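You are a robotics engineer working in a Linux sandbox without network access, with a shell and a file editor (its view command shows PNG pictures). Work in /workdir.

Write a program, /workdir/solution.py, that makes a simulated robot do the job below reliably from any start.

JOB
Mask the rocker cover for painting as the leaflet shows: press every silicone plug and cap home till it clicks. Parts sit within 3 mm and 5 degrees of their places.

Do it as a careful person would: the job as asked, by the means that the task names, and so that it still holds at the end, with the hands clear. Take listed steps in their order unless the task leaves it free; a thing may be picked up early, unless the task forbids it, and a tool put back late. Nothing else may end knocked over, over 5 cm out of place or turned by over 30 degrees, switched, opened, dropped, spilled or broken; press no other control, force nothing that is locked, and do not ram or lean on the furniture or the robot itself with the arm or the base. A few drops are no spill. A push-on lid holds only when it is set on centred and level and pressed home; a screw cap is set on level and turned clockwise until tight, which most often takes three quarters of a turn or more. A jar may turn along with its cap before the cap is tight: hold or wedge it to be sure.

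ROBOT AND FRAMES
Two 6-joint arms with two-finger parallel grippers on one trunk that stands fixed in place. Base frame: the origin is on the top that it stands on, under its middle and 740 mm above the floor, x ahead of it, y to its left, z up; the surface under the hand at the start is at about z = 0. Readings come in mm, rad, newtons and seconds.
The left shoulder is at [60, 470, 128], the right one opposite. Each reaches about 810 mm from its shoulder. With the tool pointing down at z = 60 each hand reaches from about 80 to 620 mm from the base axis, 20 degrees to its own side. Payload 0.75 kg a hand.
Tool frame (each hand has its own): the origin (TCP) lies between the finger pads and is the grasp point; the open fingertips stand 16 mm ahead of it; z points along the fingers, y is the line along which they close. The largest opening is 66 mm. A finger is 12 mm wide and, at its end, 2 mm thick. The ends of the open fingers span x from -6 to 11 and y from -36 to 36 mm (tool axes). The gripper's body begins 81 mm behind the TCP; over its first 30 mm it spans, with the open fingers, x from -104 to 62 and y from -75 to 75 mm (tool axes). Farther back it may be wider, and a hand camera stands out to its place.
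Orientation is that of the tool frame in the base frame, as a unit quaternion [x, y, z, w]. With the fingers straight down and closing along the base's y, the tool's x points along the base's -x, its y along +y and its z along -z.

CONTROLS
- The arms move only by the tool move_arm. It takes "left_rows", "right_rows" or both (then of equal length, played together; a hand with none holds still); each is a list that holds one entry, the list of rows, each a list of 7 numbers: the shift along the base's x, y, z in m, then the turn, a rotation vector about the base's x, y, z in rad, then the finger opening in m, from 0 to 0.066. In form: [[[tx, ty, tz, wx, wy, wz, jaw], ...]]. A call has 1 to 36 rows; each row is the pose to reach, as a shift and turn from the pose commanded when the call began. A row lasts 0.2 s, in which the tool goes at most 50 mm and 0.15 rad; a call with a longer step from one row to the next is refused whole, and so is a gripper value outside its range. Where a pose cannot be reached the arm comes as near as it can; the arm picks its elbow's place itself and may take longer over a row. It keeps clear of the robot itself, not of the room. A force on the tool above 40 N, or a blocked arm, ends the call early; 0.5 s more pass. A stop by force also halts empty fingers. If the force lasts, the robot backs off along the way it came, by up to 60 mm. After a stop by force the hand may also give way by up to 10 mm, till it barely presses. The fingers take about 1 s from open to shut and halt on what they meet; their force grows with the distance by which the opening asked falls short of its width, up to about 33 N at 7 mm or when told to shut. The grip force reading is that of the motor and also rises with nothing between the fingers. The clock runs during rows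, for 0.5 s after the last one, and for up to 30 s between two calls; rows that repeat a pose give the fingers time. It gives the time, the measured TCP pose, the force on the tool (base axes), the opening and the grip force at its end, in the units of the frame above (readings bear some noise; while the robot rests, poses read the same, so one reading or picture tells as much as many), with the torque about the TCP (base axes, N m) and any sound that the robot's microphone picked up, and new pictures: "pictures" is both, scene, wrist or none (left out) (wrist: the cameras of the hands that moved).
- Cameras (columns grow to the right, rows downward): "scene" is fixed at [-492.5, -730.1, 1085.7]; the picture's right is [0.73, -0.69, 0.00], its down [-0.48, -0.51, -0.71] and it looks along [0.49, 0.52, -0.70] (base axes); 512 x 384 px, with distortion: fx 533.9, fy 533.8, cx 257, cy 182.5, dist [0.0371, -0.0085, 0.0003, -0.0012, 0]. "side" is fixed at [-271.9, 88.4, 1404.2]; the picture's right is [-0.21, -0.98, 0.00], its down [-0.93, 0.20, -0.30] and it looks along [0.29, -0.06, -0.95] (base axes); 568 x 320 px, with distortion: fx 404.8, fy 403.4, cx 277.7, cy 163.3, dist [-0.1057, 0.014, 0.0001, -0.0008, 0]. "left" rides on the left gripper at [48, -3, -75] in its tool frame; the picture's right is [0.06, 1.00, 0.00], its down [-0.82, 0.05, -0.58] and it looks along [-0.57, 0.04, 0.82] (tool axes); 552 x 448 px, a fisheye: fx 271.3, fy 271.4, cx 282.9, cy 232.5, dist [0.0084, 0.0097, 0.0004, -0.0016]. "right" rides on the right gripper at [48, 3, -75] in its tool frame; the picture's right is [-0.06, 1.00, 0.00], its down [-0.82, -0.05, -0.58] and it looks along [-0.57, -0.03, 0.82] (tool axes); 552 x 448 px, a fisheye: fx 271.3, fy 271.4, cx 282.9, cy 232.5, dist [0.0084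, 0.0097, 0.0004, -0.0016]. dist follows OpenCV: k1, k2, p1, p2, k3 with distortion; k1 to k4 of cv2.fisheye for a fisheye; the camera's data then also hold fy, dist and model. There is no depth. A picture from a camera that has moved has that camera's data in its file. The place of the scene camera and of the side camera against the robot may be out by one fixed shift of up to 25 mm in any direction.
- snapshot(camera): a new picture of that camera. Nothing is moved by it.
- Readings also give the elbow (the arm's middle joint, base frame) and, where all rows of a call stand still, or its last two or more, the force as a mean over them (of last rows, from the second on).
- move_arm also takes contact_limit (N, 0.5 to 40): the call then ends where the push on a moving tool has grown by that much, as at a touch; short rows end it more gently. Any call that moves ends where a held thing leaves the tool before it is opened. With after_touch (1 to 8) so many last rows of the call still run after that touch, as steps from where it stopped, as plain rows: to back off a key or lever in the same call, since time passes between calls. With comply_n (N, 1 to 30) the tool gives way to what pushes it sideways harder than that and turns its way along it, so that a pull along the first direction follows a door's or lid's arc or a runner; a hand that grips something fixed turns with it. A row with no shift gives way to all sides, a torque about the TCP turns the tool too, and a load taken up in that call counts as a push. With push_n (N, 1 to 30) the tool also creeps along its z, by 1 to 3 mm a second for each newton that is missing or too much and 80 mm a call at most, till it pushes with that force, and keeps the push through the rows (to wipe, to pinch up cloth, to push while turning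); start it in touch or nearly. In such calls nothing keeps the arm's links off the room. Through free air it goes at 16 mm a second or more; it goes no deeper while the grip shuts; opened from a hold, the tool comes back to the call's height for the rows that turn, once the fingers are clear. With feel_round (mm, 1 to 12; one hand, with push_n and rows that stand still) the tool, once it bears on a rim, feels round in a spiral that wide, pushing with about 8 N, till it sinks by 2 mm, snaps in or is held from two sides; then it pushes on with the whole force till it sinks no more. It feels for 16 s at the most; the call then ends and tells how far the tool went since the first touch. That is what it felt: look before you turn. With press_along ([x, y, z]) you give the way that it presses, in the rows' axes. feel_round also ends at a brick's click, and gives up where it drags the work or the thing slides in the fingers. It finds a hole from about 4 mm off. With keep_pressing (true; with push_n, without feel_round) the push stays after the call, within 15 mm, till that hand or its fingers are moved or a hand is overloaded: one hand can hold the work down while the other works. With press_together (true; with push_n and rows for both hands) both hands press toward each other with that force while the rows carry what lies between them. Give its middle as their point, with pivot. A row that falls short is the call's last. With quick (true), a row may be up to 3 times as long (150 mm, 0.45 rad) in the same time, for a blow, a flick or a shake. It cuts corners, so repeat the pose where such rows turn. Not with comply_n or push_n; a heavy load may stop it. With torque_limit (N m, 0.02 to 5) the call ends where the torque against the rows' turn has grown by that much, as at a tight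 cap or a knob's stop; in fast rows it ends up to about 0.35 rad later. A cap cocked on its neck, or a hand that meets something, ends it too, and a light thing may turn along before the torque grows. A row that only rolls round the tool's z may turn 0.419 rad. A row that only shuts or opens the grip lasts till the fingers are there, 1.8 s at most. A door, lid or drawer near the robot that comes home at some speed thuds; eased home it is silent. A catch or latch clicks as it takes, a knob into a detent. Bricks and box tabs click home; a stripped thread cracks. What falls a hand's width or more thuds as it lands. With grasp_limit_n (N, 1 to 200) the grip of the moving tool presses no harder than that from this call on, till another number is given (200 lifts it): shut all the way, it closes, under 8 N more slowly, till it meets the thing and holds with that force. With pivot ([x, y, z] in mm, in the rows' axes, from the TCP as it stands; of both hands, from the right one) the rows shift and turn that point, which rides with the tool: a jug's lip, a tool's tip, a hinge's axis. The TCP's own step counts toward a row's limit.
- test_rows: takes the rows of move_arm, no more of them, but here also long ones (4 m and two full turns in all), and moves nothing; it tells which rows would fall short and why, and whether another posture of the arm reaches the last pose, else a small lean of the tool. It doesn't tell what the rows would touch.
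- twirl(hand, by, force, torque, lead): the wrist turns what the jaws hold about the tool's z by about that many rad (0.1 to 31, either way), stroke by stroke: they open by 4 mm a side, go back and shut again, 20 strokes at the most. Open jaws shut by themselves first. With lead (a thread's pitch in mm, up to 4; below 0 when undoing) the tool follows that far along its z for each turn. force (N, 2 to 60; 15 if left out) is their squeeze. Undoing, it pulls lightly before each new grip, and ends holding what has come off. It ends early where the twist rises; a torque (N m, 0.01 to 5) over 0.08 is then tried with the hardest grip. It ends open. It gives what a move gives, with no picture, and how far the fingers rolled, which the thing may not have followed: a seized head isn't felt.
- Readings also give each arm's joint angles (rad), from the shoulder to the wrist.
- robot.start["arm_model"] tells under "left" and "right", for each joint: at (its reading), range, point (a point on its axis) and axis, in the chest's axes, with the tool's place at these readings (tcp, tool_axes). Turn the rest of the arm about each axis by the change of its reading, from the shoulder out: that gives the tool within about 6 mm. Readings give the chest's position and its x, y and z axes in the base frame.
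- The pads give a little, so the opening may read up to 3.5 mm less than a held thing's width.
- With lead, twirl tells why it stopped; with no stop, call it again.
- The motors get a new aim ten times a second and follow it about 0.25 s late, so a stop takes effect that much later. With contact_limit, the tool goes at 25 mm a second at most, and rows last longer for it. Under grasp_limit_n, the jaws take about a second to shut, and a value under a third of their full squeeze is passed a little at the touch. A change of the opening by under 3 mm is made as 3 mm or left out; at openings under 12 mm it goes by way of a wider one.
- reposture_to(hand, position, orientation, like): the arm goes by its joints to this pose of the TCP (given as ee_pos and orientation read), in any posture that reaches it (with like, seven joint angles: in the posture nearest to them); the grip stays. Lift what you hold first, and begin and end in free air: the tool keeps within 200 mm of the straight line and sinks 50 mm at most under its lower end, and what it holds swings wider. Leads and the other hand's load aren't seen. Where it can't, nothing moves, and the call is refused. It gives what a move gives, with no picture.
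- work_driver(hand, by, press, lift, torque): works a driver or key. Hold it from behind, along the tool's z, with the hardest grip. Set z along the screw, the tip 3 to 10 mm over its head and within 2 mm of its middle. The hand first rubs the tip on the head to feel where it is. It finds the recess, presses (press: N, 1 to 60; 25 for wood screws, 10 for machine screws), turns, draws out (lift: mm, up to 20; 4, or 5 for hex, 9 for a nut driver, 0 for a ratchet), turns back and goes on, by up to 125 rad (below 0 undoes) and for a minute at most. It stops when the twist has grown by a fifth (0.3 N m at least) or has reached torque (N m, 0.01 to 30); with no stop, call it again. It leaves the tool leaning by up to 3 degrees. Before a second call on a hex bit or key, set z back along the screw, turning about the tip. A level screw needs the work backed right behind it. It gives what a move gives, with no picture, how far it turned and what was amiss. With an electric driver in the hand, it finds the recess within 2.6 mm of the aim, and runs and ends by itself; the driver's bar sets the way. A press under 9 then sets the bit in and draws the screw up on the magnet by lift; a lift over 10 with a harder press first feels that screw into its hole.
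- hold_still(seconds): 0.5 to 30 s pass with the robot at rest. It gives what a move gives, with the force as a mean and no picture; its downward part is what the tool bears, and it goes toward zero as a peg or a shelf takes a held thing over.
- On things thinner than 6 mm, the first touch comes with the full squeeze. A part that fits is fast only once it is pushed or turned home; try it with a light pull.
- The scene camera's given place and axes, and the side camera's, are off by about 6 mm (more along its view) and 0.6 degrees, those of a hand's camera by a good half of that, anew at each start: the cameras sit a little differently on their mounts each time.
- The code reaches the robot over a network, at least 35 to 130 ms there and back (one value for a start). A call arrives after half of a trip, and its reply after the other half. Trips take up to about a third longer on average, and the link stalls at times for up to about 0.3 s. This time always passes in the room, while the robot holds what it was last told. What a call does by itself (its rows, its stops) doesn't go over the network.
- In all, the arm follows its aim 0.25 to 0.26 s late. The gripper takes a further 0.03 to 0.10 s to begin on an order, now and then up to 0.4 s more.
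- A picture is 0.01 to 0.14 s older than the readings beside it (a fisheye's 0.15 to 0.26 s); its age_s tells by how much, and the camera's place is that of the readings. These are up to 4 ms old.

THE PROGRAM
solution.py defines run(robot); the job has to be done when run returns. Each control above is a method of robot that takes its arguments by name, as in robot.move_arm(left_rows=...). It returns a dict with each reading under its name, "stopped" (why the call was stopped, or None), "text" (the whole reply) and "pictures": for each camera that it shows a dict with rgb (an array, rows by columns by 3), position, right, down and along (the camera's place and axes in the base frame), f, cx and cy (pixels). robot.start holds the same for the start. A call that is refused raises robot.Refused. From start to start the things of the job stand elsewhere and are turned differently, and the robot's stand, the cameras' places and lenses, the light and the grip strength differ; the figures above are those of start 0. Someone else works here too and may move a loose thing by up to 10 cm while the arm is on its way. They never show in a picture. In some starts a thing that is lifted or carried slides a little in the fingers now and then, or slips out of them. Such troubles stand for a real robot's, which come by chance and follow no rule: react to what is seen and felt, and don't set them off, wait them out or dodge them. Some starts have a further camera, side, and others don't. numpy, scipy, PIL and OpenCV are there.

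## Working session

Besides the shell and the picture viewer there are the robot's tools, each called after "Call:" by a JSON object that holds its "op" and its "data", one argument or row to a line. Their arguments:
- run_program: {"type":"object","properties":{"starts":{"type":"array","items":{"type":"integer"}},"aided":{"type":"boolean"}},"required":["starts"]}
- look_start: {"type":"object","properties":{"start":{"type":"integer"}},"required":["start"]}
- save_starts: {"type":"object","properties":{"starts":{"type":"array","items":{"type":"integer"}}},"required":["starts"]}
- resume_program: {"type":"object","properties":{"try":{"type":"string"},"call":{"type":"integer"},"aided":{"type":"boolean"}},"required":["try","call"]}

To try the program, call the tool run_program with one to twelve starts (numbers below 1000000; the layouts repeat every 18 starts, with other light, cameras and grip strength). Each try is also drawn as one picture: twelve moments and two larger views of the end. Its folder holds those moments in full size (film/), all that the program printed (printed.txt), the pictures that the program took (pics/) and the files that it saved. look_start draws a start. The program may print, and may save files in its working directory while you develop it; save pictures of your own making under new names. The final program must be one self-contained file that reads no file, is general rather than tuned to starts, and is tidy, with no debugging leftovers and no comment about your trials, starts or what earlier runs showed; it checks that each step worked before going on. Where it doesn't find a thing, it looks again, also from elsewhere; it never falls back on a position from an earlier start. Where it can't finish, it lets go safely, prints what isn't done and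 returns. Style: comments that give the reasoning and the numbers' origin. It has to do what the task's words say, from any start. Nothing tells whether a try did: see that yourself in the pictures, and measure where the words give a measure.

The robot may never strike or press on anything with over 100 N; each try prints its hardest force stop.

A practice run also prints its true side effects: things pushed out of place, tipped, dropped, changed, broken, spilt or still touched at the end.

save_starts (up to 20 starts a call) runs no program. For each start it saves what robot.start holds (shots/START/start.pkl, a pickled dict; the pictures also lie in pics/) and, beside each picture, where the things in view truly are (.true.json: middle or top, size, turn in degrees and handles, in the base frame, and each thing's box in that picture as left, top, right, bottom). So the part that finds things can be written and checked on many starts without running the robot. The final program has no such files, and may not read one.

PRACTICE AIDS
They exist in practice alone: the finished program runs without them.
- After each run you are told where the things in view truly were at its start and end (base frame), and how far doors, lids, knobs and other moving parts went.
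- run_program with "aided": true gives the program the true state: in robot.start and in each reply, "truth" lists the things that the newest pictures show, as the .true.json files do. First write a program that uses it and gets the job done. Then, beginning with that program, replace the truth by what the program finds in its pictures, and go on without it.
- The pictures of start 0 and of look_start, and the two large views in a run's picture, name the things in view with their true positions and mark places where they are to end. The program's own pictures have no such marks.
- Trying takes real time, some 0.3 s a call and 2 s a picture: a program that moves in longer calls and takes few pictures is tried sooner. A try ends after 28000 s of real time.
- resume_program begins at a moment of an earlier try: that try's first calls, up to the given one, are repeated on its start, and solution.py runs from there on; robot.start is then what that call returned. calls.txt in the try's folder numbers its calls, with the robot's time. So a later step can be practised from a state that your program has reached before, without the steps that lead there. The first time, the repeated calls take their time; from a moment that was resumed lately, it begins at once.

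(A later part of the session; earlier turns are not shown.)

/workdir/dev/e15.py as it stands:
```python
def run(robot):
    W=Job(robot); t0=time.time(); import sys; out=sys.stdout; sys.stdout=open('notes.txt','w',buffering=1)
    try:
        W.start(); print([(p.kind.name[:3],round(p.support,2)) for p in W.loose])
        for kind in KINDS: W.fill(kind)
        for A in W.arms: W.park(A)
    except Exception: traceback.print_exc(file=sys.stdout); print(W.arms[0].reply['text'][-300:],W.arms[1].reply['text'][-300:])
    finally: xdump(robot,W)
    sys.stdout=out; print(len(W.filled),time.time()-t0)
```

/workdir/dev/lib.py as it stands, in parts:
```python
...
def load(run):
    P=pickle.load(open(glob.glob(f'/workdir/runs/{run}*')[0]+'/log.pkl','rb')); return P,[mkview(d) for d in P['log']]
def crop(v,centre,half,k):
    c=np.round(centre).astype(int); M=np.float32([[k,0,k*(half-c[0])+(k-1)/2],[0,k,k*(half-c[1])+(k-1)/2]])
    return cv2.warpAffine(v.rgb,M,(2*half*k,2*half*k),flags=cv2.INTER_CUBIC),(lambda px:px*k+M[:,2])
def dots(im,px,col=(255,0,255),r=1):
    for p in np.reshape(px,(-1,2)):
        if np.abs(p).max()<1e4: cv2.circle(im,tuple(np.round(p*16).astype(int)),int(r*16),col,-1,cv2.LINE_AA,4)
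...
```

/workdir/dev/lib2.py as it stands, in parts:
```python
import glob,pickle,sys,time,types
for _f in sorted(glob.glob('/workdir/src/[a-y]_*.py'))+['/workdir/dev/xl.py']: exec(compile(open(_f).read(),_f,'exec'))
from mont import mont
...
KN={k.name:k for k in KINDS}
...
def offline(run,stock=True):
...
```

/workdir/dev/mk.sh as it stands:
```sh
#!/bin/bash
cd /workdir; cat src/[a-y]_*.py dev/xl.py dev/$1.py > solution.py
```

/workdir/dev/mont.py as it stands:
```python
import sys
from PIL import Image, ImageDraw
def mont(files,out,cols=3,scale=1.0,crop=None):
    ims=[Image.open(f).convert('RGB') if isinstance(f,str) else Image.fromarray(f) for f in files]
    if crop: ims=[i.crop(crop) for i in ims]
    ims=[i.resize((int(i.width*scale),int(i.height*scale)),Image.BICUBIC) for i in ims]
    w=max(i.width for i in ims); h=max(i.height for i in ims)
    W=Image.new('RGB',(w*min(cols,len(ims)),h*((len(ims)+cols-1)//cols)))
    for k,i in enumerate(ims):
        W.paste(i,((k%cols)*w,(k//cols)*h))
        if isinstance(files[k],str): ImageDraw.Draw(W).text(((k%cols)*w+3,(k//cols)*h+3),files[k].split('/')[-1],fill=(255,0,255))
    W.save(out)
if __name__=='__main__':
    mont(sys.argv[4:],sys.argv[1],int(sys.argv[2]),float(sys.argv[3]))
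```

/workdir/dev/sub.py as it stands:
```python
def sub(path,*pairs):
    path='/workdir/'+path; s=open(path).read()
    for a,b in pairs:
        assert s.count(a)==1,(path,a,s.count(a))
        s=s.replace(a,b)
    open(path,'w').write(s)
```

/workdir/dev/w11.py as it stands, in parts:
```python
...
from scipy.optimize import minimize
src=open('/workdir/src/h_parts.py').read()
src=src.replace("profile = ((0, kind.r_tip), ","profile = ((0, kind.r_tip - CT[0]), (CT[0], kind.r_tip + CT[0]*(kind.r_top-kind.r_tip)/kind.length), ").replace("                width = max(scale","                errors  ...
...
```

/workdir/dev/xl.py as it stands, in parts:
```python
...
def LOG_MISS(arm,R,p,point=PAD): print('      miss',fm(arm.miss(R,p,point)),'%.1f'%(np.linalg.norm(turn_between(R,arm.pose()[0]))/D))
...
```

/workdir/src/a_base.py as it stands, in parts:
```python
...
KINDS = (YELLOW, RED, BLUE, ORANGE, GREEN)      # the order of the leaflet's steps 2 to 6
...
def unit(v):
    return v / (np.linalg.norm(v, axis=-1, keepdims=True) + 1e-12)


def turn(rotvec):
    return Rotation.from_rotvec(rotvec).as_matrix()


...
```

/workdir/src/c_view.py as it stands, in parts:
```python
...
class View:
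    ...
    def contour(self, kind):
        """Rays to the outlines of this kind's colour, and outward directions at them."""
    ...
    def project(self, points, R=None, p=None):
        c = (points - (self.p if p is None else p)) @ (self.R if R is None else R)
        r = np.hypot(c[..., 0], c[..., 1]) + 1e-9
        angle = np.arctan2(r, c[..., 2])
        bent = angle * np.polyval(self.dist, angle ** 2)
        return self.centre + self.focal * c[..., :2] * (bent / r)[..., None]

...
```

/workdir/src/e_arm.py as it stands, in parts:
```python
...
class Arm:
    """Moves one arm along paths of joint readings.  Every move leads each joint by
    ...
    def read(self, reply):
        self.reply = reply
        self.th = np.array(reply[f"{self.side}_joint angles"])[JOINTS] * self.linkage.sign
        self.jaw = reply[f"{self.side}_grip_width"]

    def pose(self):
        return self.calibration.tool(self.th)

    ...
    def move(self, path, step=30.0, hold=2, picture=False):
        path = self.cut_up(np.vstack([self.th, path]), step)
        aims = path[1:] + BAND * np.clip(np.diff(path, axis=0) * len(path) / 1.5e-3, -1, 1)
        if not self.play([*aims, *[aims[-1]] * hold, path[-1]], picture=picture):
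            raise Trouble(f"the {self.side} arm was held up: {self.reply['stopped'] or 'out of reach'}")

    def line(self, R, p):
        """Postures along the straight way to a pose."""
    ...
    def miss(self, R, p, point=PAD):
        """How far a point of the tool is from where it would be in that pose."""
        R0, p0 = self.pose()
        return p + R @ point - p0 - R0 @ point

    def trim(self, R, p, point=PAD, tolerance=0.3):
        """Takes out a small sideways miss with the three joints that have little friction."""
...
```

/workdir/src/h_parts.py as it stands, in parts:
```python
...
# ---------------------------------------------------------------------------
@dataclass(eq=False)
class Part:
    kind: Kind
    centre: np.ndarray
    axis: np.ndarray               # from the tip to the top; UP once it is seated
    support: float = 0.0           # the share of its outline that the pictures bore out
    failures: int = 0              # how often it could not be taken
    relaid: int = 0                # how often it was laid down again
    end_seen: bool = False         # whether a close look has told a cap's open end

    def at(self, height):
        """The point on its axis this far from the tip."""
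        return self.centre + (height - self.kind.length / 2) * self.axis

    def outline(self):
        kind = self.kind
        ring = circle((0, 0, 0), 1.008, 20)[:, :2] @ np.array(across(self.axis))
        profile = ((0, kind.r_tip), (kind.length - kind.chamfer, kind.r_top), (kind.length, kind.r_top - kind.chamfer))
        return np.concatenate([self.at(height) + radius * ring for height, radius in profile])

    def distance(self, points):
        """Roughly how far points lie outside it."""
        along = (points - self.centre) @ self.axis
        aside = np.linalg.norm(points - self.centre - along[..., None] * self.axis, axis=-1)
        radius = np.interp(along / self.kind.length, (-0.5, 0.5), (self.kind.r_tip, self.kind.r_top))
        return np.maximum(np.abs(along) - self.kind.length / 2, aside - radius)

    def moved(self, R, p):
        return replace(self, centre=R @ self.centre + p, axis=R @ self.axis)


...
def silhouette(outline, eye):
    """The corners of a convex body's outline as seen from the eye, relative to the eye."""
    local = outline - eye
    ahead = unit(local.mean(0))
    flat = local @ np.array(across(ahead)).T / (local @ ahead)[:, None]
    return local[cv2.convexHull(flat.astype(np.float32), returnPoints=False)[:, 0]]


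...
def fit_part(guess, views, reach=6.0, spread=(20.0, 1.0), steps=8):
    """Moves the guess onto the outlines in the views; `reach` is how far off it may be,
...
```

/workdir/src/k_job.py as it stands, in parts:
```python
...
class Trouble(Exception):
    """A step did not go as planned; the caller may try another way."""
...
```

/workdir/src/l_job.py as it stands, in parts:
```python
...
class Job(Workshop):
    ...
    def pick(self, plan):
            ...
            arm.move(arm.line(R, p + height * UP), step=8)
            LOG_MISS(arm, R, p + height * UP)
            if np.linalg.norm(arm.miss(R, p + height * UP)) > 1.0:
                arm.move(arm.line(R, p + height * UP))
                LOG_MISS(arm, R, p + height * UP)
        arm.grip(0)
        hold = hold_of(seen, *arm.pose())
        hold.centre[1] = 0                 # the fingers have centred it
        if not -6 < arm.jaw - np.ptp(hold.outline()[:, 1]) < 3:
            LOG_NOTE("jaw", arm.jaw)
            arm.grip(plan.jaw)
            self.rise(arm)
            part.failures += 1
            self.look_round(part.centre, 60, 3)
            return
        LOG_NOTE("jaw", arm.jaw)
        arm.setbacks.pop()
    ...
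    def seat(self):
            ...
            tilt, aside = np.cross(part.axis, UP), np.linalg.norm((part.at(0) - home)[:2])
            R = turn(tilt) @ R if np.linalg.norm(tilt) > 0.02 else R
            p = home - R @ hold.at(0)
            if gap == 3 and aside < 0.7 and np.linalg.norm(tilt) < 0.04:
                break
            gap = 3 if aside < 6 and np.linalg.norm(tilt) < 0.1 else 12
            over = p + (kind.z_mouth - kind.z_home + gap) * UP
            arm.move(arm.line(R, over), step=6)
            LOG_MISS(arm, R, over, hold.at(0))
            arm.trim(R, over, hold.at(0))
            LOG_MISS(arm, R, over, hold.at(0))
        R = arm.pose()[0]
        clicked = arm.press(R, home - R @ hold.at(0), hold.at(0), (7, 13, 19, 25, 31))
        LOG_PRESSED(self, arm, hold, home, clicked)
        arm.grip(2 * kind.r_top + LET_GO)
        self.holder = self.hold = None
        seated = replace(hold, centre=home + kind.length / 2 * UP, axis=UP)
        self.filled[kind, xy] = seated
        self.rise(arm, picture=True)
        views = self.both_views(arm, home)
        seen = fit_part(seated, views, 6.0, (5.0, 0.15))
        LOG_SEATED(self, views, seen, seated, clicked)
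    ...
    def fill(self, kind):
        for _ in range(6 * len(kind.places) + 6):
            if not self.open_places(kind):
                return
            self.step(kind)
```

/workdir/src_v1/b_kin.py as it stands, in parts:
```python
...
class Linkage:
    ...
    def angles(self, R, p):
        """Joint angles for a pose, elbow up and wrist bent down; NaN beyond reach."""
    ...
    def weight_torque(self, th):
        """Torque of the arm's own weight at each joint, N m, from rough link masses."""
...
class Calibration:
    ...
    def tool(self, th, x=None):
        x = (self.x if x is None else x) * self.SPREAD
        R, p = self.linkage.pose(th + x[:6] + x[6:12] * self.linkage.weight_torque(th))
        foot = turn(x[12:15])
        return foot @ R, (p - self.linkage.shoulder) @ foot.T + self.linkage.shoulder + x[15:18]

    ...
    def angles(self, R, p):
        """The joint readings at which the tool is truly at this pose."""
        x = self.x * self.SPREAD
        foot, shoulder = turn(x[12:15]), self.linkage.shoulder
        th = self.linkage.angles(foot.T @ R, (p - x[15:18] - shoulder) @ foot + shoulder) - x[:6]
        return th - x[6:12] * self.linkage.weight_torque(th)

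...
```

```bash
cd /workdir; tail -n +2 runs/020_start22/notes.txt | grep -v "miss" | cut -c1-200 | head -170
```

```text
  costs [[3.1]]
PICK yel t132 v29 cost 3.1 [-109.3, 310.1, 16.1] az0.15 -> None lean -25 sup 0.73 d [-0.5, 0.9, -0.8] str 0
    jaw 33.1
    lay 0.06 0.27 [141.07 340.2   16.14] [0.66 0.73 0.15]
  costs [[0.2]]
PICK yel t179 v33 cost 0.2 [140.5, 340.5, 16.1] az0.15 -> (-44, 120) lean -45 sup 0.86 d [0.4, 0.2, -0.5] str 0
    jaw 33.1
    over 0.0 2.01 [ 37.47 252.  ]
  held v34 [(134, 196), (170, 310)] sup [0.71 0.86] tip [-2.3, 3.8, 30.8] tilt [0.4, -1.4] chg [0.3, 0.9, 0.8] [0.0, -1.0] sd [0.2, 0.2, 0.1, 0.6, 0.7]
  held v36 [(120, 202), (154, 290)] sup [0.69 0.82] tip [-0.5, -0.3, 13.7] tilt [0.8, 0.8] chg [-0.6, -0.7, -0.2] [0.6, 1.1] sd [0.1, 0.2, 0.1, 0.7, 0.7]
      F 0 [0.3, -1.8, 2.7] [0.7, 1.1, 7.4] 34.2  
      F 7 [0.7, -1.5, 1.7] [-1.1, 0.5, 15.0] 34.2  
      F 13 [0.3, -1.8, 1.2] [-3.7, -2.8, 21.3] 34.2  SNAP
  SEATED v38 [(209, 276), (132, 268)] [0.57 0.49] [-0.2, 0.2, 0.2] [1.6, -0.0] cover [0.5, 0.2, 0.1]
  costs [[0.1, 0.1, 0.1], [3.2, 3.2, 3.2], [0.1, 0.1, 0.1]]
PICK red t234 v40 cost 0.1 [88.9, 245.1, 27.8] az1.00 -> (0, 0) lean 15 sup 0.68 d [-0.7, -0.2, -0.3] str 0
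    jaw 25.8
    over 0.0 1.74 [ 14.92 204.  ]
  held v41 [(269, 331), (235, 335)] sup [0.63 0.74] tip [0.8, -0.4, 30.9] tilt [1.5, -1.1] chg [0.5, 0.4, -0.2] [1.7, -1.2] sd [0.2, 0.2, 0.2, 1.1, 0.8]
  held v43 [(206, 300), (211, 330)] sup [0.44 0.64] tip [-1.5, 1.7, 12.5] tilt [3.5, 0.5] chg [-0.3, 0.2, 0.2] [0.4, -0.2] sd [0.2, 0.2, 0.2, 2.2, 1.1]
  held v45 [(214, 304), (222, 329)] sup [0.49 0.82] tip [-1.0, 1.8, 14.6] tilt [0.8, -2.7] chg [-0.1, 1.2, 0.5] [0.4, -2.7] sd [0.2, 0.2, 0.2, 1.5, 0.7]
  held v47 [(222, 312), (218, 329)] sup [0.5  0.79] tip [-0.8, -0.6, 14.2] tilt [-0.2, 2.3] chg [-0.4, -0.8, -1.0] [-0.6, 2.2] sd [0.2, 0.2, 0.2, 2.0, 1.0]
  held v49 [(224, 310), (229, 330)] sup [0.52 0.81] tip [0.3, 0.5, 17.8] tilt [-0.7, -1.4] chg [0.3, 0.6, 0.8] [0.2, -1.3] sd [0.2, 0.2, 0.2, 1.7, 0.9]
      F 0 [0.4, -0.4, 1.5] [4.2, -4.4, 10.4] 26.7  
      F 7 [0.3, -0.1, 1.4] [4.8, -6.7, 21.3] 26.7  
      F 13 [1.2, 0.7, -0.5] [3.0, -2.9, 26.5] 26.7  SNAP
  SEATED v51 [(277, 320), (203, 306)] [0.64 0.61] [-0.1, 0.0, 0.1] [0.0, -0.1] cover [1.2, 1.2, 1.1]
  costs [[0.1, 0.1], [3.2, 3.2]]
PICK red t303 v53 cost 0.1 [9.0, 317.8, 28.0] az1.00 -> (0, 80) lean 15 sup 0.68 d [0.6, 0.2, -0.2] str 0
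    jaw 25.8
    over 0.0 1.87 [15.61  0.  ]
  held v54 [(221, 283), (131, 234)] sup [0.63 0.81] tip [0.5, -0.4, 29.8] tilt [-0.7, 1.4] chg [-0.1, -0.6, 0.3] [-0.6, 1.2] sd [0.2, 0.2, 0.3, 0.9, 0.8]
  held v56 [(176, 263), (127, 229)] sup [0.47 0.69] tip [-0.5, 0.1, 15.9] tilt [1.2, 0.5] chg [-0.3, 0.3, -0.5] [0.5, -0.5] sd [0.2, 0.2, 0.3, 1.4, 0.8]
      F 0 [0.9, -0.3, 1.3] [-1.3, -7.0, 13.6] 26.7  
      F 7 [0.5, 0.1, 0.9] [0.0, -2.1, 15.8] 26.7  
      F 13 [-0.3, 0.5, 0.0] [0.2, -3.3, 26.5] 26.7  SNAP
  SEATED v58 [(226, 272), (116, 219)] [0.64 0.53] [-0.1, -0.7, 0.3] [1.2, 2.6] cover [0.9, 0.1, 0.3]
  costs [[3.2]]
PICK red t357 v60 cost 3.2 [3.5, 186.9, 14.3] az0.33 -> None lean 40 sup 0.86 d [-1.5, -1.5, 0.8] str 0
    jaw 25.5
    lay 0.12 0.33 [210.76 387.36  12.06] [ 0.1  -0.98  0.15]
  costs [[0.2]]
PICK red t403 v64 cost 0.2 [211.8, 388.0, 12.1] az0.15 -> (0, -80) lean -45 sup 0.87 d [-1.0, -0.4, -0.7] str 0
    jaw 25.8
    over 0.01 2.1 [ 37.03 228.  ]
  held v65 [(111, 184), (162, 228)] sup [0.73 0.6 ] tip [-2.2, 3.0, 20.2] tilt [-1.4, -1.0] chg [0.8, -0.4, 0.2] [-2.0, -0.1] sd [0.2, 0.2, 0.2, 0.9, 1.0]
  held v67 [(103, 177), (154, 213)] sup [0.73 0.67] tip [-0.7, -0.4, 14.6] tilt [-4.0, 0.5] chg [-0.7, -0.7, -1.4] [1.5, 1.5] sd [0.2, 0.2, 0.2, 1.1, 1.0]
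  held v69 [(96, 178), (143, 207)] sup [0.68 0.67] tip [-1.1, -0.2, 13.2] tilt [1.0, -0.6] chg [0.2, 0.0, 0.3] [0.2, -0.5] sd [0.2, 0.2, 0.2, 1.2, 1.1]
  held v71 [(102, 177), (141, 206)] sup [0.69 0.71] tip [-0.4, -0.6, 14.9] tilt [1.6, 0.6] chg [-0.7, 0.1, -0.7] [-0.2, -0.1] sd [0.2, 0.2, 0.2, 1.1, 1.0]
  held v73 [(103, 176), (144, 202)] sup [0.68 0.71] tip [1.1, 0.2, 14.2] tilt [1.5, 1.1] chg [1.0, -0.0, 0.5] [-0.1, 0.6] sd [0.2, 0.2, 0.2, 1.1, 1.0]
  held v75 [(88, 166), (147, 205)] sup [0.69 0.65] tip [1.2, -0.1, 14.1] tilt [-2.0, 0.1] chg [-0.6, -0.2, -0.2] [-0.4, 0.4] sd [0.2, 0.2, 0.2, 1.2, 1.0]
      F 0 [0.5, -0.5, 1.8] [4.0, -6.4, 7.8] 26.7  
      F 7 [1.1, -0.3, 0.7] [4.2, -8.2, 19.4] 26.7  
      F 13 [1.2, 0.3, -0.8] [3.8, -8.4, 26.3] 26.7  SNAP
  SEATED v77 [(128, 152), (135, 186)] [0.59 0.42] [-0.1, -0.3, 0.1] [0.5, 1.2] cover [0.5, -0.7, -1.7]
  costs [[3.2, 3.2, 3.1, 3.1], [3.2, 3.2, 3.1, 3.1], [0.3, 0.3, 0.3, 0.3], [0.2, 0.2, 0.1, 0.1]]
PICK blu t492 v79 cost 0.1 [66.1, 297.8, 27.7] az1.00 -> (-48, -40) lean 15 sup 0.53 d [0.2, 0.6, -0.2] str 0
    jaw 13.0
    over 0.01 1.78 [ 14. 204.]
  held v80 [(185, 216), (128, 190)] sup [0.53 0.53] tip [-1.5, 2.7, 26.5] tilt [0.4, -1.9] chg [-0.2, 0.9, 0.2] [-0.1, -1.6] sd [0.3, 0.2, 0.4, 1.1, 1.1]
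  held v82 [(145, 211), (137, 194)] sup [0.51 0.56] tip [0.2, 0.9, 14.2] tilt [0.0, 0.2] chg [0.1, 0.3, -0.7] [1.1, 0.3] sd [0.3, 0.2, 0.4, 1.3, 1.1]
  held v84 [(160, 214), (138, 195)] sup [0.46 0.58] tip [-0.3, -0.4, 14.9] tilt [-0.9, 1.0] chg [0.2, -0.7, 0.7] [-0.2, 1.0] sd [0.3, 0.2, 0.4, 1.2, 1.1]
      F 0 [1.0, -0.2, 2.6] [5.5, -11.1, 11.3] 13.6  
      F 7 [1.2, -0.4, 2.5] [2.8, -5.7, 16.1] 13.6  
      F 13 [1.4, -0.6, 1.3] [1.9, -6.1, 21.4] 13.6  SNAP
  SEATED v86 [(145, 171), (134, 184)] [0.67 0.51] [-0.2, -0.8, 0.6] [0.8, 4.4] cover [1.1, -0.2, -1.1]
  costs [[3.2, 3.2, 3.1], [3.2, 3.2, 3.1], [0.3, 0.3, 0.3]]
PICK blu t550 v88 cost 0.3 [47.8, 345.2, 17.8] az0.14 -> (-48, -120) lean -40 sup 0.85 d [0.2, 1.3, -0.6] str 0
    jaw 13.0
    over 0.0 2.24 [ 42.63 252.  ]
  held v89 [(68, 151), (130, 189)] sup [0.61 0.61] tip [-2.9, -0.7, 26.0] tilt [1.0, 3.0] chg [-1.0, 0.1, 0.5] [0.4, 3.3] sd [0.2, 0.7, 0.2, 3.0, 1.2]
  held v91 [(60, 167), (133, 190)] sup [0.63 0.66] tip [0.7, 0.8, 16.2] tilt [-4.3, -2.2] chg [-0.3, 0.2, 0.6] [0.0, -2.1] sd [0.2, 0.6, 0.2, 2.9, 1.2]
  held v93 [(55, 137), (120, 172)] sup [0.42 0.62] tip [1.1, 0.9, 12.3] tilt [1.1, 0.7] chg [-0.6, 0.2, -1.3] [0.6, 0.4] sd [0.2, 0.6, 0.2, 3.8, 1.4]
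  held v95 [(50, 142), (120, 180)] sup [0.57 0.6 ] tip [0.7, 0.0, 13.1] tilt [0.1, 2.2] chg [0.6, -0.8, 0.3] [-0.2, 2.5] sd [0.2, 0.5, 0.2, 2.4, 1.2]
      F 0 [-0.8, -1.1, 2.0] [3.8, -6.5, 9.0] 13.6  
      F 7 [-0.2, -0.9, 1.1] [1.2, -4.5, 15.7] 13.6  
      F 13 [-0.1, -0.3, 0.7] [3.2, -9.8, 19.7] 13.6  SNAP
  SEATED v97 [(63, 93), (112, 165)] [0.59 0.56] [-0.0, -0.1, 0.4] [-0.3, 0.2] cover [2.0, -0.4, -0.9]
  costs [[3.2, 3.1], [3.2, 3.1]]
PICK blu t618 v99 cost 3.1 [-26.8, 416.9, 5.8] az0.14 -> None lean -5 sup 0.84 d [-0.4, 0.1, -0.6] str 0
    jaw 13.0
    lay 0.01 0.34 [246.04 383.38   5.77] [-0.49 -0.86  0.14]
  costs [[3.2, 3.1], [0.3, 0.3]]
PICK blu t672 v103 cost 0.3 [247.3, 382.7, 5.8] az0.14 -> (0, -132) lean -40 sup 0.85 d [0.3, -0.5, -0.6] str 0
    jaw 13.0
    over 0.0 2.14 [ 42.5 252. ]
  held v104 [(56, 110), (60, 89)] sup [0.57 0.48] tip [2.0, 1.2, 26.3] tilt [-1.0, 3.0] chg [0.3, -1.0, -2.3] [-1.1, 3.2] sd [0.2, 0.4, 0.2, 2.0, 1.0]
  held v106 [(46, 121), (61, 86)] sup [0.58 0.57] tip [0.7, -1.3, 15.4] tilt [-0.8, -1.0] chg [-0.2, -0.0, 1.2] [-0.3, -1.2] sd [0.2, 0.4, 0.2, 1.8, 0.9]
  held v108 [(51, 135), (54, 81)] sup [0.49 0.44] tip [1.8, -1.2, 12.5] tilt [2.2, 1.2] chg [0.5, 0.5, -0.7] [-0.3, 0.3] sd [0.2, 0.4, 0.2, 2.0, 1.1]
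  held v110 [(47, 133), (59, 84)] sup [0.37 0.58] tip [-0.1, 0.0, 13.5] tilt [1.2, -0.5] chg [0.1, 0.1, -0.9] [0.0, -0.6] sd [0.2, 0.4, 0.2, 1.9, 1.1]
      F 0 [0.7, 0.1, 3.0] [3.7, -6.4, 3.1] 13.6  
      F 7 [0.5, 1.0, 1.1] [-0.5, -1.3, 11.9] 13.6  
      F 13 [0.2, 1.8, -0.6] [2.4, -8.5, 17.4] 13.6  SNAP
  SEATED v112 [(32, 74), (44, 68)] [0.61 0.59] [0.1, -0.2, 0.6] [-0.2, 0.2] cover [2.4, -0.5, 1.9]
  costs [[3.1]]
PICK blu t740 v114 cost 3.1 [-79.0, 391.9, 5.8] az0.14 -> None lean -25 sup 0.79 d [0.2, 0.2, -0.7] str 0
    jaw 13.0
    lay 0.01 0.33 [208.46 357.57   5.77] [-0.49 -0.86  0.14]
  costs [[0.4]]
PICK blu t791 v118 cost 0.4 [207.8, 357.7, 5.8] az0.14 -> (-48, 40) lean -35 sup 0.83 d [0.7, 0.2, -0.8] str 0
    jaw 13.0
    over 0.0 2.06 [ 48.37 228.  ]
  held v119 [(72, 134), (104, 154)] sup [0.67 0.64] tip [0.5, 1.8, 29.1] tilt [1.8, -0.7] chg [-0.3, 0.8, -2.0] [2.0, -0.8] sd [0.3, 0.4, 0.2, 2.5, 1.8]
  held v121 [(65, 129), (99, 150)] sup [0.67 0.72] tip [0.2, -0.5, 14.3] tilt [1.7, 1.1] chg [-0.5, -0.6, 0.8] [0.6, 0.9] sd [0.3, 0.4, 0.2, 2.3, 1.6]
      F 0 [-0.2, -0.4, 1.8] [-0.6, -0.3, 5.6] 13.6  
      F 7 [-0.1, -0.3, 1.7] [-3.1, 1.6, 16.8] 13.6  
      F 13 [-0.8, -0.3, 0.5] [-0.8, -3.7, 23.2] 13.6  SNAP
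  SEATED v123 [(69, 105), (81, 129)] [0.61 0.57] [0.0, -0.1, 0.3] [-0.4, 0.8] cover [1.2, -1.3, -0.6]
  end ora v125 sup 0.89 sign 1 facing 0.73 dark 0.50 uneven 0.10
  end ora v126 sup 0.83 sign 1 facing 0.78 dark 0.51 uneven 0.04
  costs [[3.3, 3.3], [3.1, 3.1]]
PICK ora t863 v127 cost 3.1 [80.0, -286.3, 21.2] az0.00 -> None lean 5 sup 0.78 d [0.5, -0.3, 0.5] str 0
    jaw 10.1
  costs [[3.3, 3.3], [4.2, 4.2]]
PICK ora t890 v131 cost 3.3 [-45.9, -340.2, 9.2] az0.00 -> None lean 45 sup 0.69 d [1.1, -0.8, 2.3] str 105
  costs [[4.2, 4.2], [4.3, 4.3]]
PICK ora t915 v136 cost 4.2 [81.5, -285.6, 21.2] az0.00 -> None lean -20 sup 0.83 d [-0.6, 0.1, -0.4] str 0
    jaw 10.1
  costs [[4.3, 4.3], [5.4, 5.4]]
PICK ora t950 v140 cost 4.3 [-46.0, -340.2, 9.2] az0.00 -> None lean -30 sup 0.85 d [0.5, -0.5, 0.6] str 0
Traceback (most recent call last):
  File "solution.py", line 1885, in run
    for kind in KINDS: W.fill(kind)
                       ~~~~~~^^^^^^
  File "solution.py", line 1855, in fill
    self.step(kind)
    ~~~~~~~~~^^^^^^
  File "solution.py", line 1849, in step
    self.pick(plan)
    ~~~~~~~~~^^^^^^
  File "solution.py", line 1700, in pick
    raise Trouble(f"the {arm.side} arm cannot get down to the {part.kind.name}")
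<run_path>.Trouble: the right arm cannot get down to the orange stub cap
th: 66.1
right_finger_force: 0.0
right_joint angles: [0.229, -0.417, 0.0, 1.789, -0.014, 1.765, 0.215]
right_elbow: [-5.1, -485.0, 426.2]
left joints allow a turn about the tool's z of: [3.142, -2.793]
chest position: [-0.1, 0.3, 128.1]
chest axes: [[1.0, 0.0, 0.0], [0.0, 1.0, 0.0], [0.0, 0.0, 1.0]] th: 37.1
right_finger_force: 0.0
right_joint angles: [0.082, -0.401, 0.0, 2.569, 0.579, 1.115, 1.168]
right_elbow: [-1.9, -475.1, 428.0]
right joints allow a turn about the tool's z of: [1.745, -4.189]
chest position: [-0.1, 0.3, 128.1]
chest axes: [[1.0, 0.0, 0.0], [0.0, 1.0, 0.0], [0.0, 0.0, 1.0]]
```

```bash
cd /workdir; grep -E "miss|PICK|held" runs/020_start22/notes.txt | sed -E 's/^ +miss //; s/^PICK (...).*/\nP \1/; s/^  held.*/H/' | tr '\n' ' ' | sed 's/ P /\nP /g; s/, /,/g' | cut -c1-420; tail -5 runs/020_start22/calls.txt | cut -c1-400
```

```text
P yel [0.7,-0.5,-0.6] 0.1 [-0.2,0.2,0.4] 0.1 [0.3,2.0,-0.2] 0.1 [-1.4,-0.5,-0.6] 0.6 
P yel [0.4,-0.5,-0.2] 0.4 [0.6,0.5,0.2] 0.1 H [-0.7,1.0,0.2] 0.4 [-0.1,-0.4,0.6] 0.3 H 
P red [0.6,-2.5,0.6] 0.5 [0.2,0.4,-0.4] 0.1 [0.7,0.2,-0.3] 0.4 H [0.7,-1.5,5.9] 0.6 [1.2,-1.5,2.0] 3.6 H [-2.3,0.6,1.1] 0.5 [1.0,-0.5,0.3] 0.5 H [0.4,-1.2,1.1] 0.3 [0.4,-0.2,-0.9] 0.4 H [0.2,0.3,-1.9] 0.5 [0.0,0.1,-2.8] 1.1 H 
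P red [-1.1,0.3,0.7] 0.2 [-0.2,0.6,-1.7] 0.6 [1.9,-1.8,3.2] 0.6 [-0.2,0.5,-2.1] 0.4 H [1.3,-0.6,-2.1] 0.3 [0.2,0.3,-2.0] 1.4 H 
P red [2.6,-2.1,2.2] 0.7 [-0.1,0.4,-0.2] 0.1 [-1.7,1.6,-2.5] 0.9 [1.3,-0.4,0.4] 0.5 
P red [3.6,-0.6,-3.6] 0.6 [-0.2,-1.1,0.8] 0.5 [-0.2,-0.0,-1.0] 0.5 [1.2,-0.9,0.2] 0.3 H [-2.6,0.0,-11.3] 1.2 [0.1,-0.3,-1.6] 6.0 H [-0.3,1.8,0.8] 0.4 [1.3,0.2,1.4] 0.8 H [1.4,-0.8,5.6] 0.5 [-0.4,0.8,-1.3] 2.1 H [0.1,0.5,3.2] 0.2 [-0.1,-0.2,0.6] 1.8 H [-0.1,1.1,-1.2] 0.4 [-1.9,-0.1,-0.0] 1.6 H [1.2,-0.1,-5.8] 0.3 [1.8,-0.5,-2.1] 3.1 
P blu [0.8,-1.2,1.3] 0.3 [-1.5,0.7,-2.3] 0.4 [2.1,0.1,1.3] 0.3 [-0.6,-0.3,-0.4] 0.2 H [-0.2,-0.3,-1.5] 0.2 [-0.1,-0.6,-1.5] 1.2 H [-0.4,-0.3,-0.7] 0.2 [0.4,-0.3,-0.8] 0.9 H 
P blu [-0.0,-0.2,1.0] 0.3 [0.3,-0.6,-0.4] 0.1 H [0.9,-0.3,-7.6] 0.8 [-1.0,-0.6,-2.3] 4.8 H [1.5,-1.5,1.7] 0.3 [-1.7,-0.7,-0.1] 0.9 H [0.1,1.3,0.1] 0.3 [-0.1,-0.9,0.6] 0.4 H 
P blu [-0.3,-1.1,-0.3] 0.3 [1.4,1.1,0.1] 0.3 [-0.1,-1.0,-0.4] 0.1 [-0.4,0.9,0.7] 0.3 
P blu [0.8,-2.2,-2.5] 0.3 [1.5,-1.0,1.6] 0.3 [-0.2,0.4,0.1] 0.1 H [0.8,0.9,-1.1] 0.3 [-0.9,1.3,-0.8] 0.5 H [2.4,1.6,3.6] 0.3 [-1.3,1.7,0.2] 3.0 H [0.3,-1.3,3.9] 0.6 [0.2,0.0,-1.0] 1.2 H 
P blu [2.2,-0.0,0.4] 0.1 [0.8,-0.9,0.0] 0.4 [-1.4,0.9,0.1] 0.3 [-0.4,0.2,-1.9] 0.7 
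P blu [0.1,0.7,-0.5] 0.1 [0.2,-1.8,0.5] 0.4 [0.3,1.5,0.5] 0.5 H [0.7,-0.5,1.6] 0.4 [-0.7,-0.1,-0.1] 1.4 H 
P ora [2.7,0.6,-0.4] 0.2 [-2.7,0.0,-0.2] 0.4 [3.2,0.1,0.3] 0.3 [-1.6,-0.5,-0.8] 0.3 
P ora 
P ora [0.8,0.5,-1.6] 0.2 [-0.2,-0.1,-0.1] 0.3 [1.3,1.0,-0.1] 0.0 [-0.6,-0.9,0.5] 0.3 
P ora 
461 943.6 s move_arm
462 944.8 s move_arm
463 949.8 s move_arm
464 951.3 s move_arm
465 951.4 s test_rows
```

```bash
cd /workdir; cat >> dev/xl.py <<'E'
MOVES=[]
class Spy:
    def __init__(s,r): s.r=r; s.start=r.start; s.Refused=r.Refused; s.snapshot=r.snapshot
    def test_rows(s,**k):
        o=s.r.test_rows(**k)
        if 'every row is in reach' not in o['text']: print('TEST',o['text'][:400])
        return o
    def move_arm(s,**k):
        o=s.r.move_arm(**k); MOVES.append((k,{a:b for a,b in o.items() if a not in('pictures','truth')}))
        if o['stopped'] or 'out of reach' in o['text'] or ('heard' in o['text'] and 'snap' not in o['text']): print('  !!',o['stopped'],[l for l in o['text'].split('\n') if 'heard' in l or 'reach' in l])
        return o
E
python3 - <<'E'
import sys; sys.path.insert(0,'/workdir/dev')
from sub import sub
sub('dev/xl.py',('ev=EV,','ev=EV,moves=MOVES,'))
sub('dev/e15.py',('Job(robot)','Job(Spy(robot))'),("for kind in KINDS: W.fill(kind)","for kind in KINDS[3:]: W.fill(kind)"))
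sub('src/l_job.py',('if not -6 < arm.jaw - np.ptp(hold.outline()[:, 1]) < 3:','if not 0.4 < arm.jaw / np.ptp(hold.outline()[:, 1]) < 1.2:      # a hollow cap gives by nearly half'),
('''            raise Trouble(f"the {arm.side} arm cannot get down to the {part.kind.name}")\n''','            return\n'),
('''            LOG_MISS(arm, R, over, hold.at(0))
            arm.trim(R, over, hold.at(0))
            LOG_MISS(arm, R, over, hold.at(0))
''','''            LOG_MISS(arm, R, over, hold.at(0))
            for _ in range(3):
                if np.linalg.norm(arm.miss(R, over, hold.at(0)) * [1, 1, 0.4]) > 0.6:
                    arm.move(arm.line(R, over))
                    LOG_MISS(arm, R, over, hold.at(0))
'''))
E
dev/mk.sh e15
```

```text
(no output)
```

Call:
{"op": "run_program", "data": {
  "starts": [22]
}}

```text
start 22: the program ran to its end; ended at 226 s after 75 calls; force stops 0; side effects: mk cap1 is still touched; picture: runs/021_start22/film.png
truly, at the start (base frame, mm): yellow filler plug middle [161.0, 300.0, 16.0], turned -60.0 degrees; red well plug middle [274.0, 176.0, 15.0], turned 137.0 degrees; red well plug middle [279.0, 308.0, 28.0], turned -90.0 degrees; red well plug middle [359.0, 235.0, 28.0], turned -25.0 degrees; blue thread plug middle [192.0, 382.0, 6.0], turned -102.0 degrees; blue thread plug middle [336.0, 288.0, 27.0], turned -90.0 degrees; blue thread plug middle [244.0, 407.0, 6.0], turned -94.0 degrees; blue thread plug middle [318.0, 335.0, 18.0], turned 76.0 degrees; orange stub cap middle [351.0, -296.0, 21.0], turned 140.0 degrees; orange stub cap middle [224.0, -350.0, 9.0], turned -82.0 degrees; green stud cap middle [274.0, -247.0, 24.0], turned -90.0 degrees; green stud cap middle [258.0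, -329.0, 18.0], turned 118.0 degrees; green stud cap middle [338.0, -259.0, 18.0], turned 173.0 degrees; green stud cap middle [193.0, -290.0, 18.0], turned 88.0 degrees; rocker cover middle [270.0, -10.0, 34.0], turned -90.0 degrees; plug board middle [274.0, 270.0, 10.0], turned -90.0 degrees
truly, at the end (base frame, mm): yellow filler plug middle [161.0, 300.0, 16.0], turned -60.0 degrees; red well plug middle [274.0, 176.0, 15.0], turned 137.0 degrees; red well plug middle [279.0, 308.0, 28.0], turned -90.0 degrees; red well plug middle [359.0, 235.0, 28.0], turned -25.0 degrees; blue thread plug middle [192.0, 382.0, 6.0], turned -102.0 degrees; blue thread plug middle [336.0, 288.0, 27.0], turned -90.0 degrees; blue thread plug middle [244.0, 407.0, 6.0], turned -94.0 degrees; blue thread plug middle [318.0, 335.0, 18.0], turned 76.0 degrees; orange stub cap middle [318.0, -141.0, 96.0], turned -44.0 degrees; orange stub cap middle [224.0, -350.0, 9.0], turned -82.0 degrees; green stud cap middle [274.0, -247.0, 24.0], turned -90.0 degrees; green stud cap middle [258.0, -329.0, 18.0], turned 122.0 degrees; green stud cap middle [338.0, -259.0, 18.0], turned 166.0 degrees; green stud cap middle [193.0, -290.0, 18.0], turned 92.0 degrees; rocker cover middle [270.0, -10.0, 34.0], turned -90.0 degrees; cap board middle [269.0, -275.0, 11.0], turned -90.0 degrees
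0 95.66596460342407
```

```bash
cd /workdir; tail -n +2 runs/021_start22/notes.txt | cut -c1-200 | head -40
```

```text
  end ora v29 sup 0.87 sign 1 facing 0.85 dark 0.51 uneven 0.08
  end ora v30 sup 0.81 sign 1 facing 0.88 dark 0.52 uneven 0.07
  costs [[3.3, 3.3], [3.1, 3.1]]
PICK ora t147 v31 cost 3.1 [80.1, -286.2, 21.2] az0.00 -> None lean 5 sup 0.85 d [-0.2, -0.1, 0.5] str 0
      miss [2.4, 2.3, -0.8] 0.3
      miss [-1.7, -0.7, 0.1] 0.3
      miss [1.7, 0.8, 0.1] 0.1
      miss [-0.5, -0.5, -0.2] 0.3
    jaw 10.4
    lay 0.08 0.46 [  84.56 -421.36    9.17] [-0.67 -0.74  0.  ]
  costs [[3.3, 3.3], [0.4, 0.4]]
PICK ora t193 v35 cost 0.4 [87.7, -422.5, 9.2] az0.00 -> (48, -130) lean -40 sup 0.92 d [1.0, -0.3, -0.1] str 0
      miss [1.8, -0.1, 0.8] 0.2
      miss [-0.5, 0.6, -0.7] 0.1
      miss [1.2, -1.7, 1.2] 0.2
      miss [-1.1, 0.1, -0.5] 0.2
    jaw 10.1
    over 0.0 2.16 [ 48.56 156.  ]
  held v36 [(240, 384), (176, 278)] sup [0.22 0.32] tip [1.2, 0.4, 35.3] tilt [-0.0, -0.6] chg [1.7, 1.2, -1.0] [-0.3, -0.9] sd [0.4, 0.8, 0.2, 3.9, 2.0]
Traceback (most recent call last):
  File "solution.py", line 1898, in run
    for kind in KINDS[3:]: W.fill(kind)
                           ~~~~~~^^^^^^
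  File "solution.py", line 1857, in fill
    self.step(kind)
    ~~~~~~~~~^^^^^^
  File "solution.py", line 1844, in step
    return self.seat() if self.place else self.lay_down()
           ~~~~~~~~~^^
  File "solution.py", line 1812, in seat
    hold = self.hold = self.measure(arm, self.hold, home)
                       ~~~~~~~~~~~~^^^^^^^^^^^^^^^^^^^^^^
  File "solution.py", line 1801, in measure
    raise Trouble(f"the {hold.kind.name} is not to be seen in the fingers")
<run_path>.Trouble: the orange stub cap is not to be seen in the fingers
th: 9.9
right_finger_force: 33.0
right_joint angles: [0.586, 0.541, 0.0, 1.405, 0.677, 1.724, -2.248]
right_elbow: [231.1, -356.1, 354.1]
left joints allow a turn about the tool's z of: [2.443, -3.665]
```

```bash
cd /workdir/dev; cat > h2.py <<'E'
from lib2 import *
W,V=offline(sys.argv[1],False); ims=[]
want=[int(a) for a in sys.argv[2:]]
for e in W.ev:
    if e[0]=='held' and e[1][0] in want:
        k=KN[e[2]]; fit=Part(k,e[5],e[6])
        for i in e[1]:
            v=V[i]; half=int(36*271/np.linalg.norm(v.p-fit.centre)); z=max(1,round(140/half))
            im,f=crop(v,v.project(fit.centre),half,z); raw=im.copy()
            dots(im,f(v.project(silhouette(fit.outline(),v.p)+v.p)),(255,0,255),1.2)
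            dots(im,f(v.project(v.p+100*v.contour(k)[0])),(0,255,255),0.7)
            for c in cv2.findContours(v.hidden,cv2.RETR_LIST,cv2.CHAIN_APPROX_NONE)[0]: dots(im,f(c[::2,0].astype(float)),(255,255,255),0.5)
            ims+= [cv2.resize(raw,(280,280)),cv2.resize(im,(280,280))]
mont(ims,'/workdir/v/a.png',4)
E
python3 h2.py 021_start22 36
```

```text
(no output)
```

View /workdir/v/a.png

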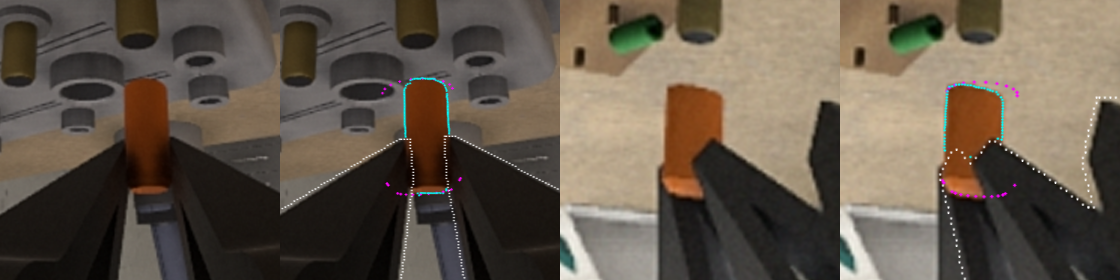

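```bash
cd /workdir/dev; python3 - <<'E'
from sub import sub
sub('src/h_parts.py',
('    end_seen: bool = False ','    flattened: tuple = (0, 0, 0)   # the way in which fingers squash it, as long as the share of its width lost\n    end_seen: bool = False '),
('''        profile = ((0, kind.r_tip)''','''        lost, way = np.linalg.norm(self.flattened), unit(np.array(self.flattened, float))
        ring = ring * (1 + BULGE[0] * lost) - np.outer(ring @ way, way) * (1 + BULGE[0]) * lost
        profile = ((0, kind.r_tip)'''),
('axis=R @ self.axis)','axis=R @ self.axis, flattened=R @ self.flattened)'),
('@dataclass(eq=False)\nclass Part:','BULGE = [0.0]\n\n\n@dataclass(eq=False)\nclass Part:'))
E
cat > h3.py <<'E'
from lib2 import *
W,V=offline(sys.argv[1],False)
for e in W.ev:
    if e[0]=='held':
        k=KN[e[2]]; vs=[V[i] for i in e[1]]; y=vs[0].arm.calibration.tool(vs[0].th)[0][:,1]; print(k.name,vs[0].jaw)
        for b in (0,0.15,0.3,0.5):
            BULGE[0]=b; print(b,[ '%.2f:%s'%(l,fit_part(Part(k,e[5],e[6],flattened=l*y),vs,3.0).supports) for l in (0.25,0.3,0.35,0.4,0.45)])
E
python3 h3.py 021_start22
cat > m1.py <<'E'
from lib2 import *
def track(run):
    P,V=load(run); out={}
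    for side in ('left','right'):
        A=Arm(types.SimpleNamespace(start=P['start']),side); lk=A.linkage; R,p=lk.pose(A.th); rec=[]; th=A.th
        for k,o in P['moves']:
            A.read(o)
            if side+'_rows' in k:
                rows=np.array(k[side+'_rows'][0]); Rs=turn(rows[:,3:6])@R; ps=p+1000*rows[:,:3]; aims=lk.angles(Rs,ps)
                aims=aims+2*np.pi*np.round((A.th-aims[-1])/2/np.pi); R,p=Rs[-1],ps[-1]
                rec.append(dict(t=o['t'],aims=aims,th0=th,th=A.th,g=lk.weight_torque(A.th),jaw=A.jaw,f=o[side+'_ft_force']))
                if o['stopped']: R,p=lk.pose(A.th)
            else: rec.append(dict(t=o['t'],aims=None,th0=th,th=A.th))
            th=A.th
        out[side]=rec
    return out
if __name__=='__main__':
    np.set_printoptions(precision=0,linewidth=200)
    for r in track(sys.argv[1])['right'][-42:]:
        if r['aims'] is None: print('%.0f rest'%r['t'],1e3*(r['th']-r['th0']))
        else: print('%.0f'%r['t'],len(r['aims']),'moved',1e3*(r['th']-r['th0']),'lead-th',1e3*(r['aims'][-2]-r['th']),'end-th',1e3*(r['aims'][-1]-r['th']),'g',np.round(r['g'][1:5],1).tolist())
E
python3 m1.py 021_start22
```

```text
orange stub cap 9.9
0 ['0.25:[0.45 0.39]', '0.30:[0.45 0.51]', '0.35:[0.55 0.59]', '0.40:[0.7  0.74]', '0.45:[0.46 0.73]']
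0.15 ['0.25:[0.44 0.33]', '0.30:[0.45 0.4 ]', '0.35:[0.6  0.51]', '0.40:[0.71 0.57]', '0.45:[0.49 0.65]']
0.3 ['0.25:[0.44 0.32]', '0.30:[0.46 0.39]', '0.35:[0.56 0.47]', '0.40:[0.72 0.48]', '0.45:[0.52 0.52]']
0.5 ['0.25:[0.45 0.32]', '0.30:[0.46 0.39]', '0.35:[0.53 0.46]', '0.40:[0.71 0.52]', '0.45:[0.56 0.5 ]']
106 13 moved [ 857. -618.  368. -398. -250.  224.] lead-th [  7.  11.   8.  -5. -22.   8.] end-th [  5.  28.  -0.  -2. -18.   6.] g [2.3, 4.4, 0.1, 0.1]
111 20 moved [ -236.   330.  -169.  -122.  -137. -1934.] lead-th [ 10.  10.  11. -22. -46.  18.] end-th [ 10.  10.  11. -22. -46.  18.] g [4.6, 4.1, -0.1, 0.0]Traceback (most recent call last):
  File "/workdir/dev/m1.py", line 21, in <module>
    else: print('%.0f'%r['t'],len(r['aims']),'moved',1e3*(r['th']-r['th0']),'lead-th',1e3*(r['aims'][-2]-r['th']),'end-th',1e3*(r['aims'][-1]-r['th']),'g',np.round(r['g'][1:5],1).tolist())
                                                                                           ~~~~~~~~~^^^^
IndexError: index -2 is out of bounds for axis 0 with size 1
```

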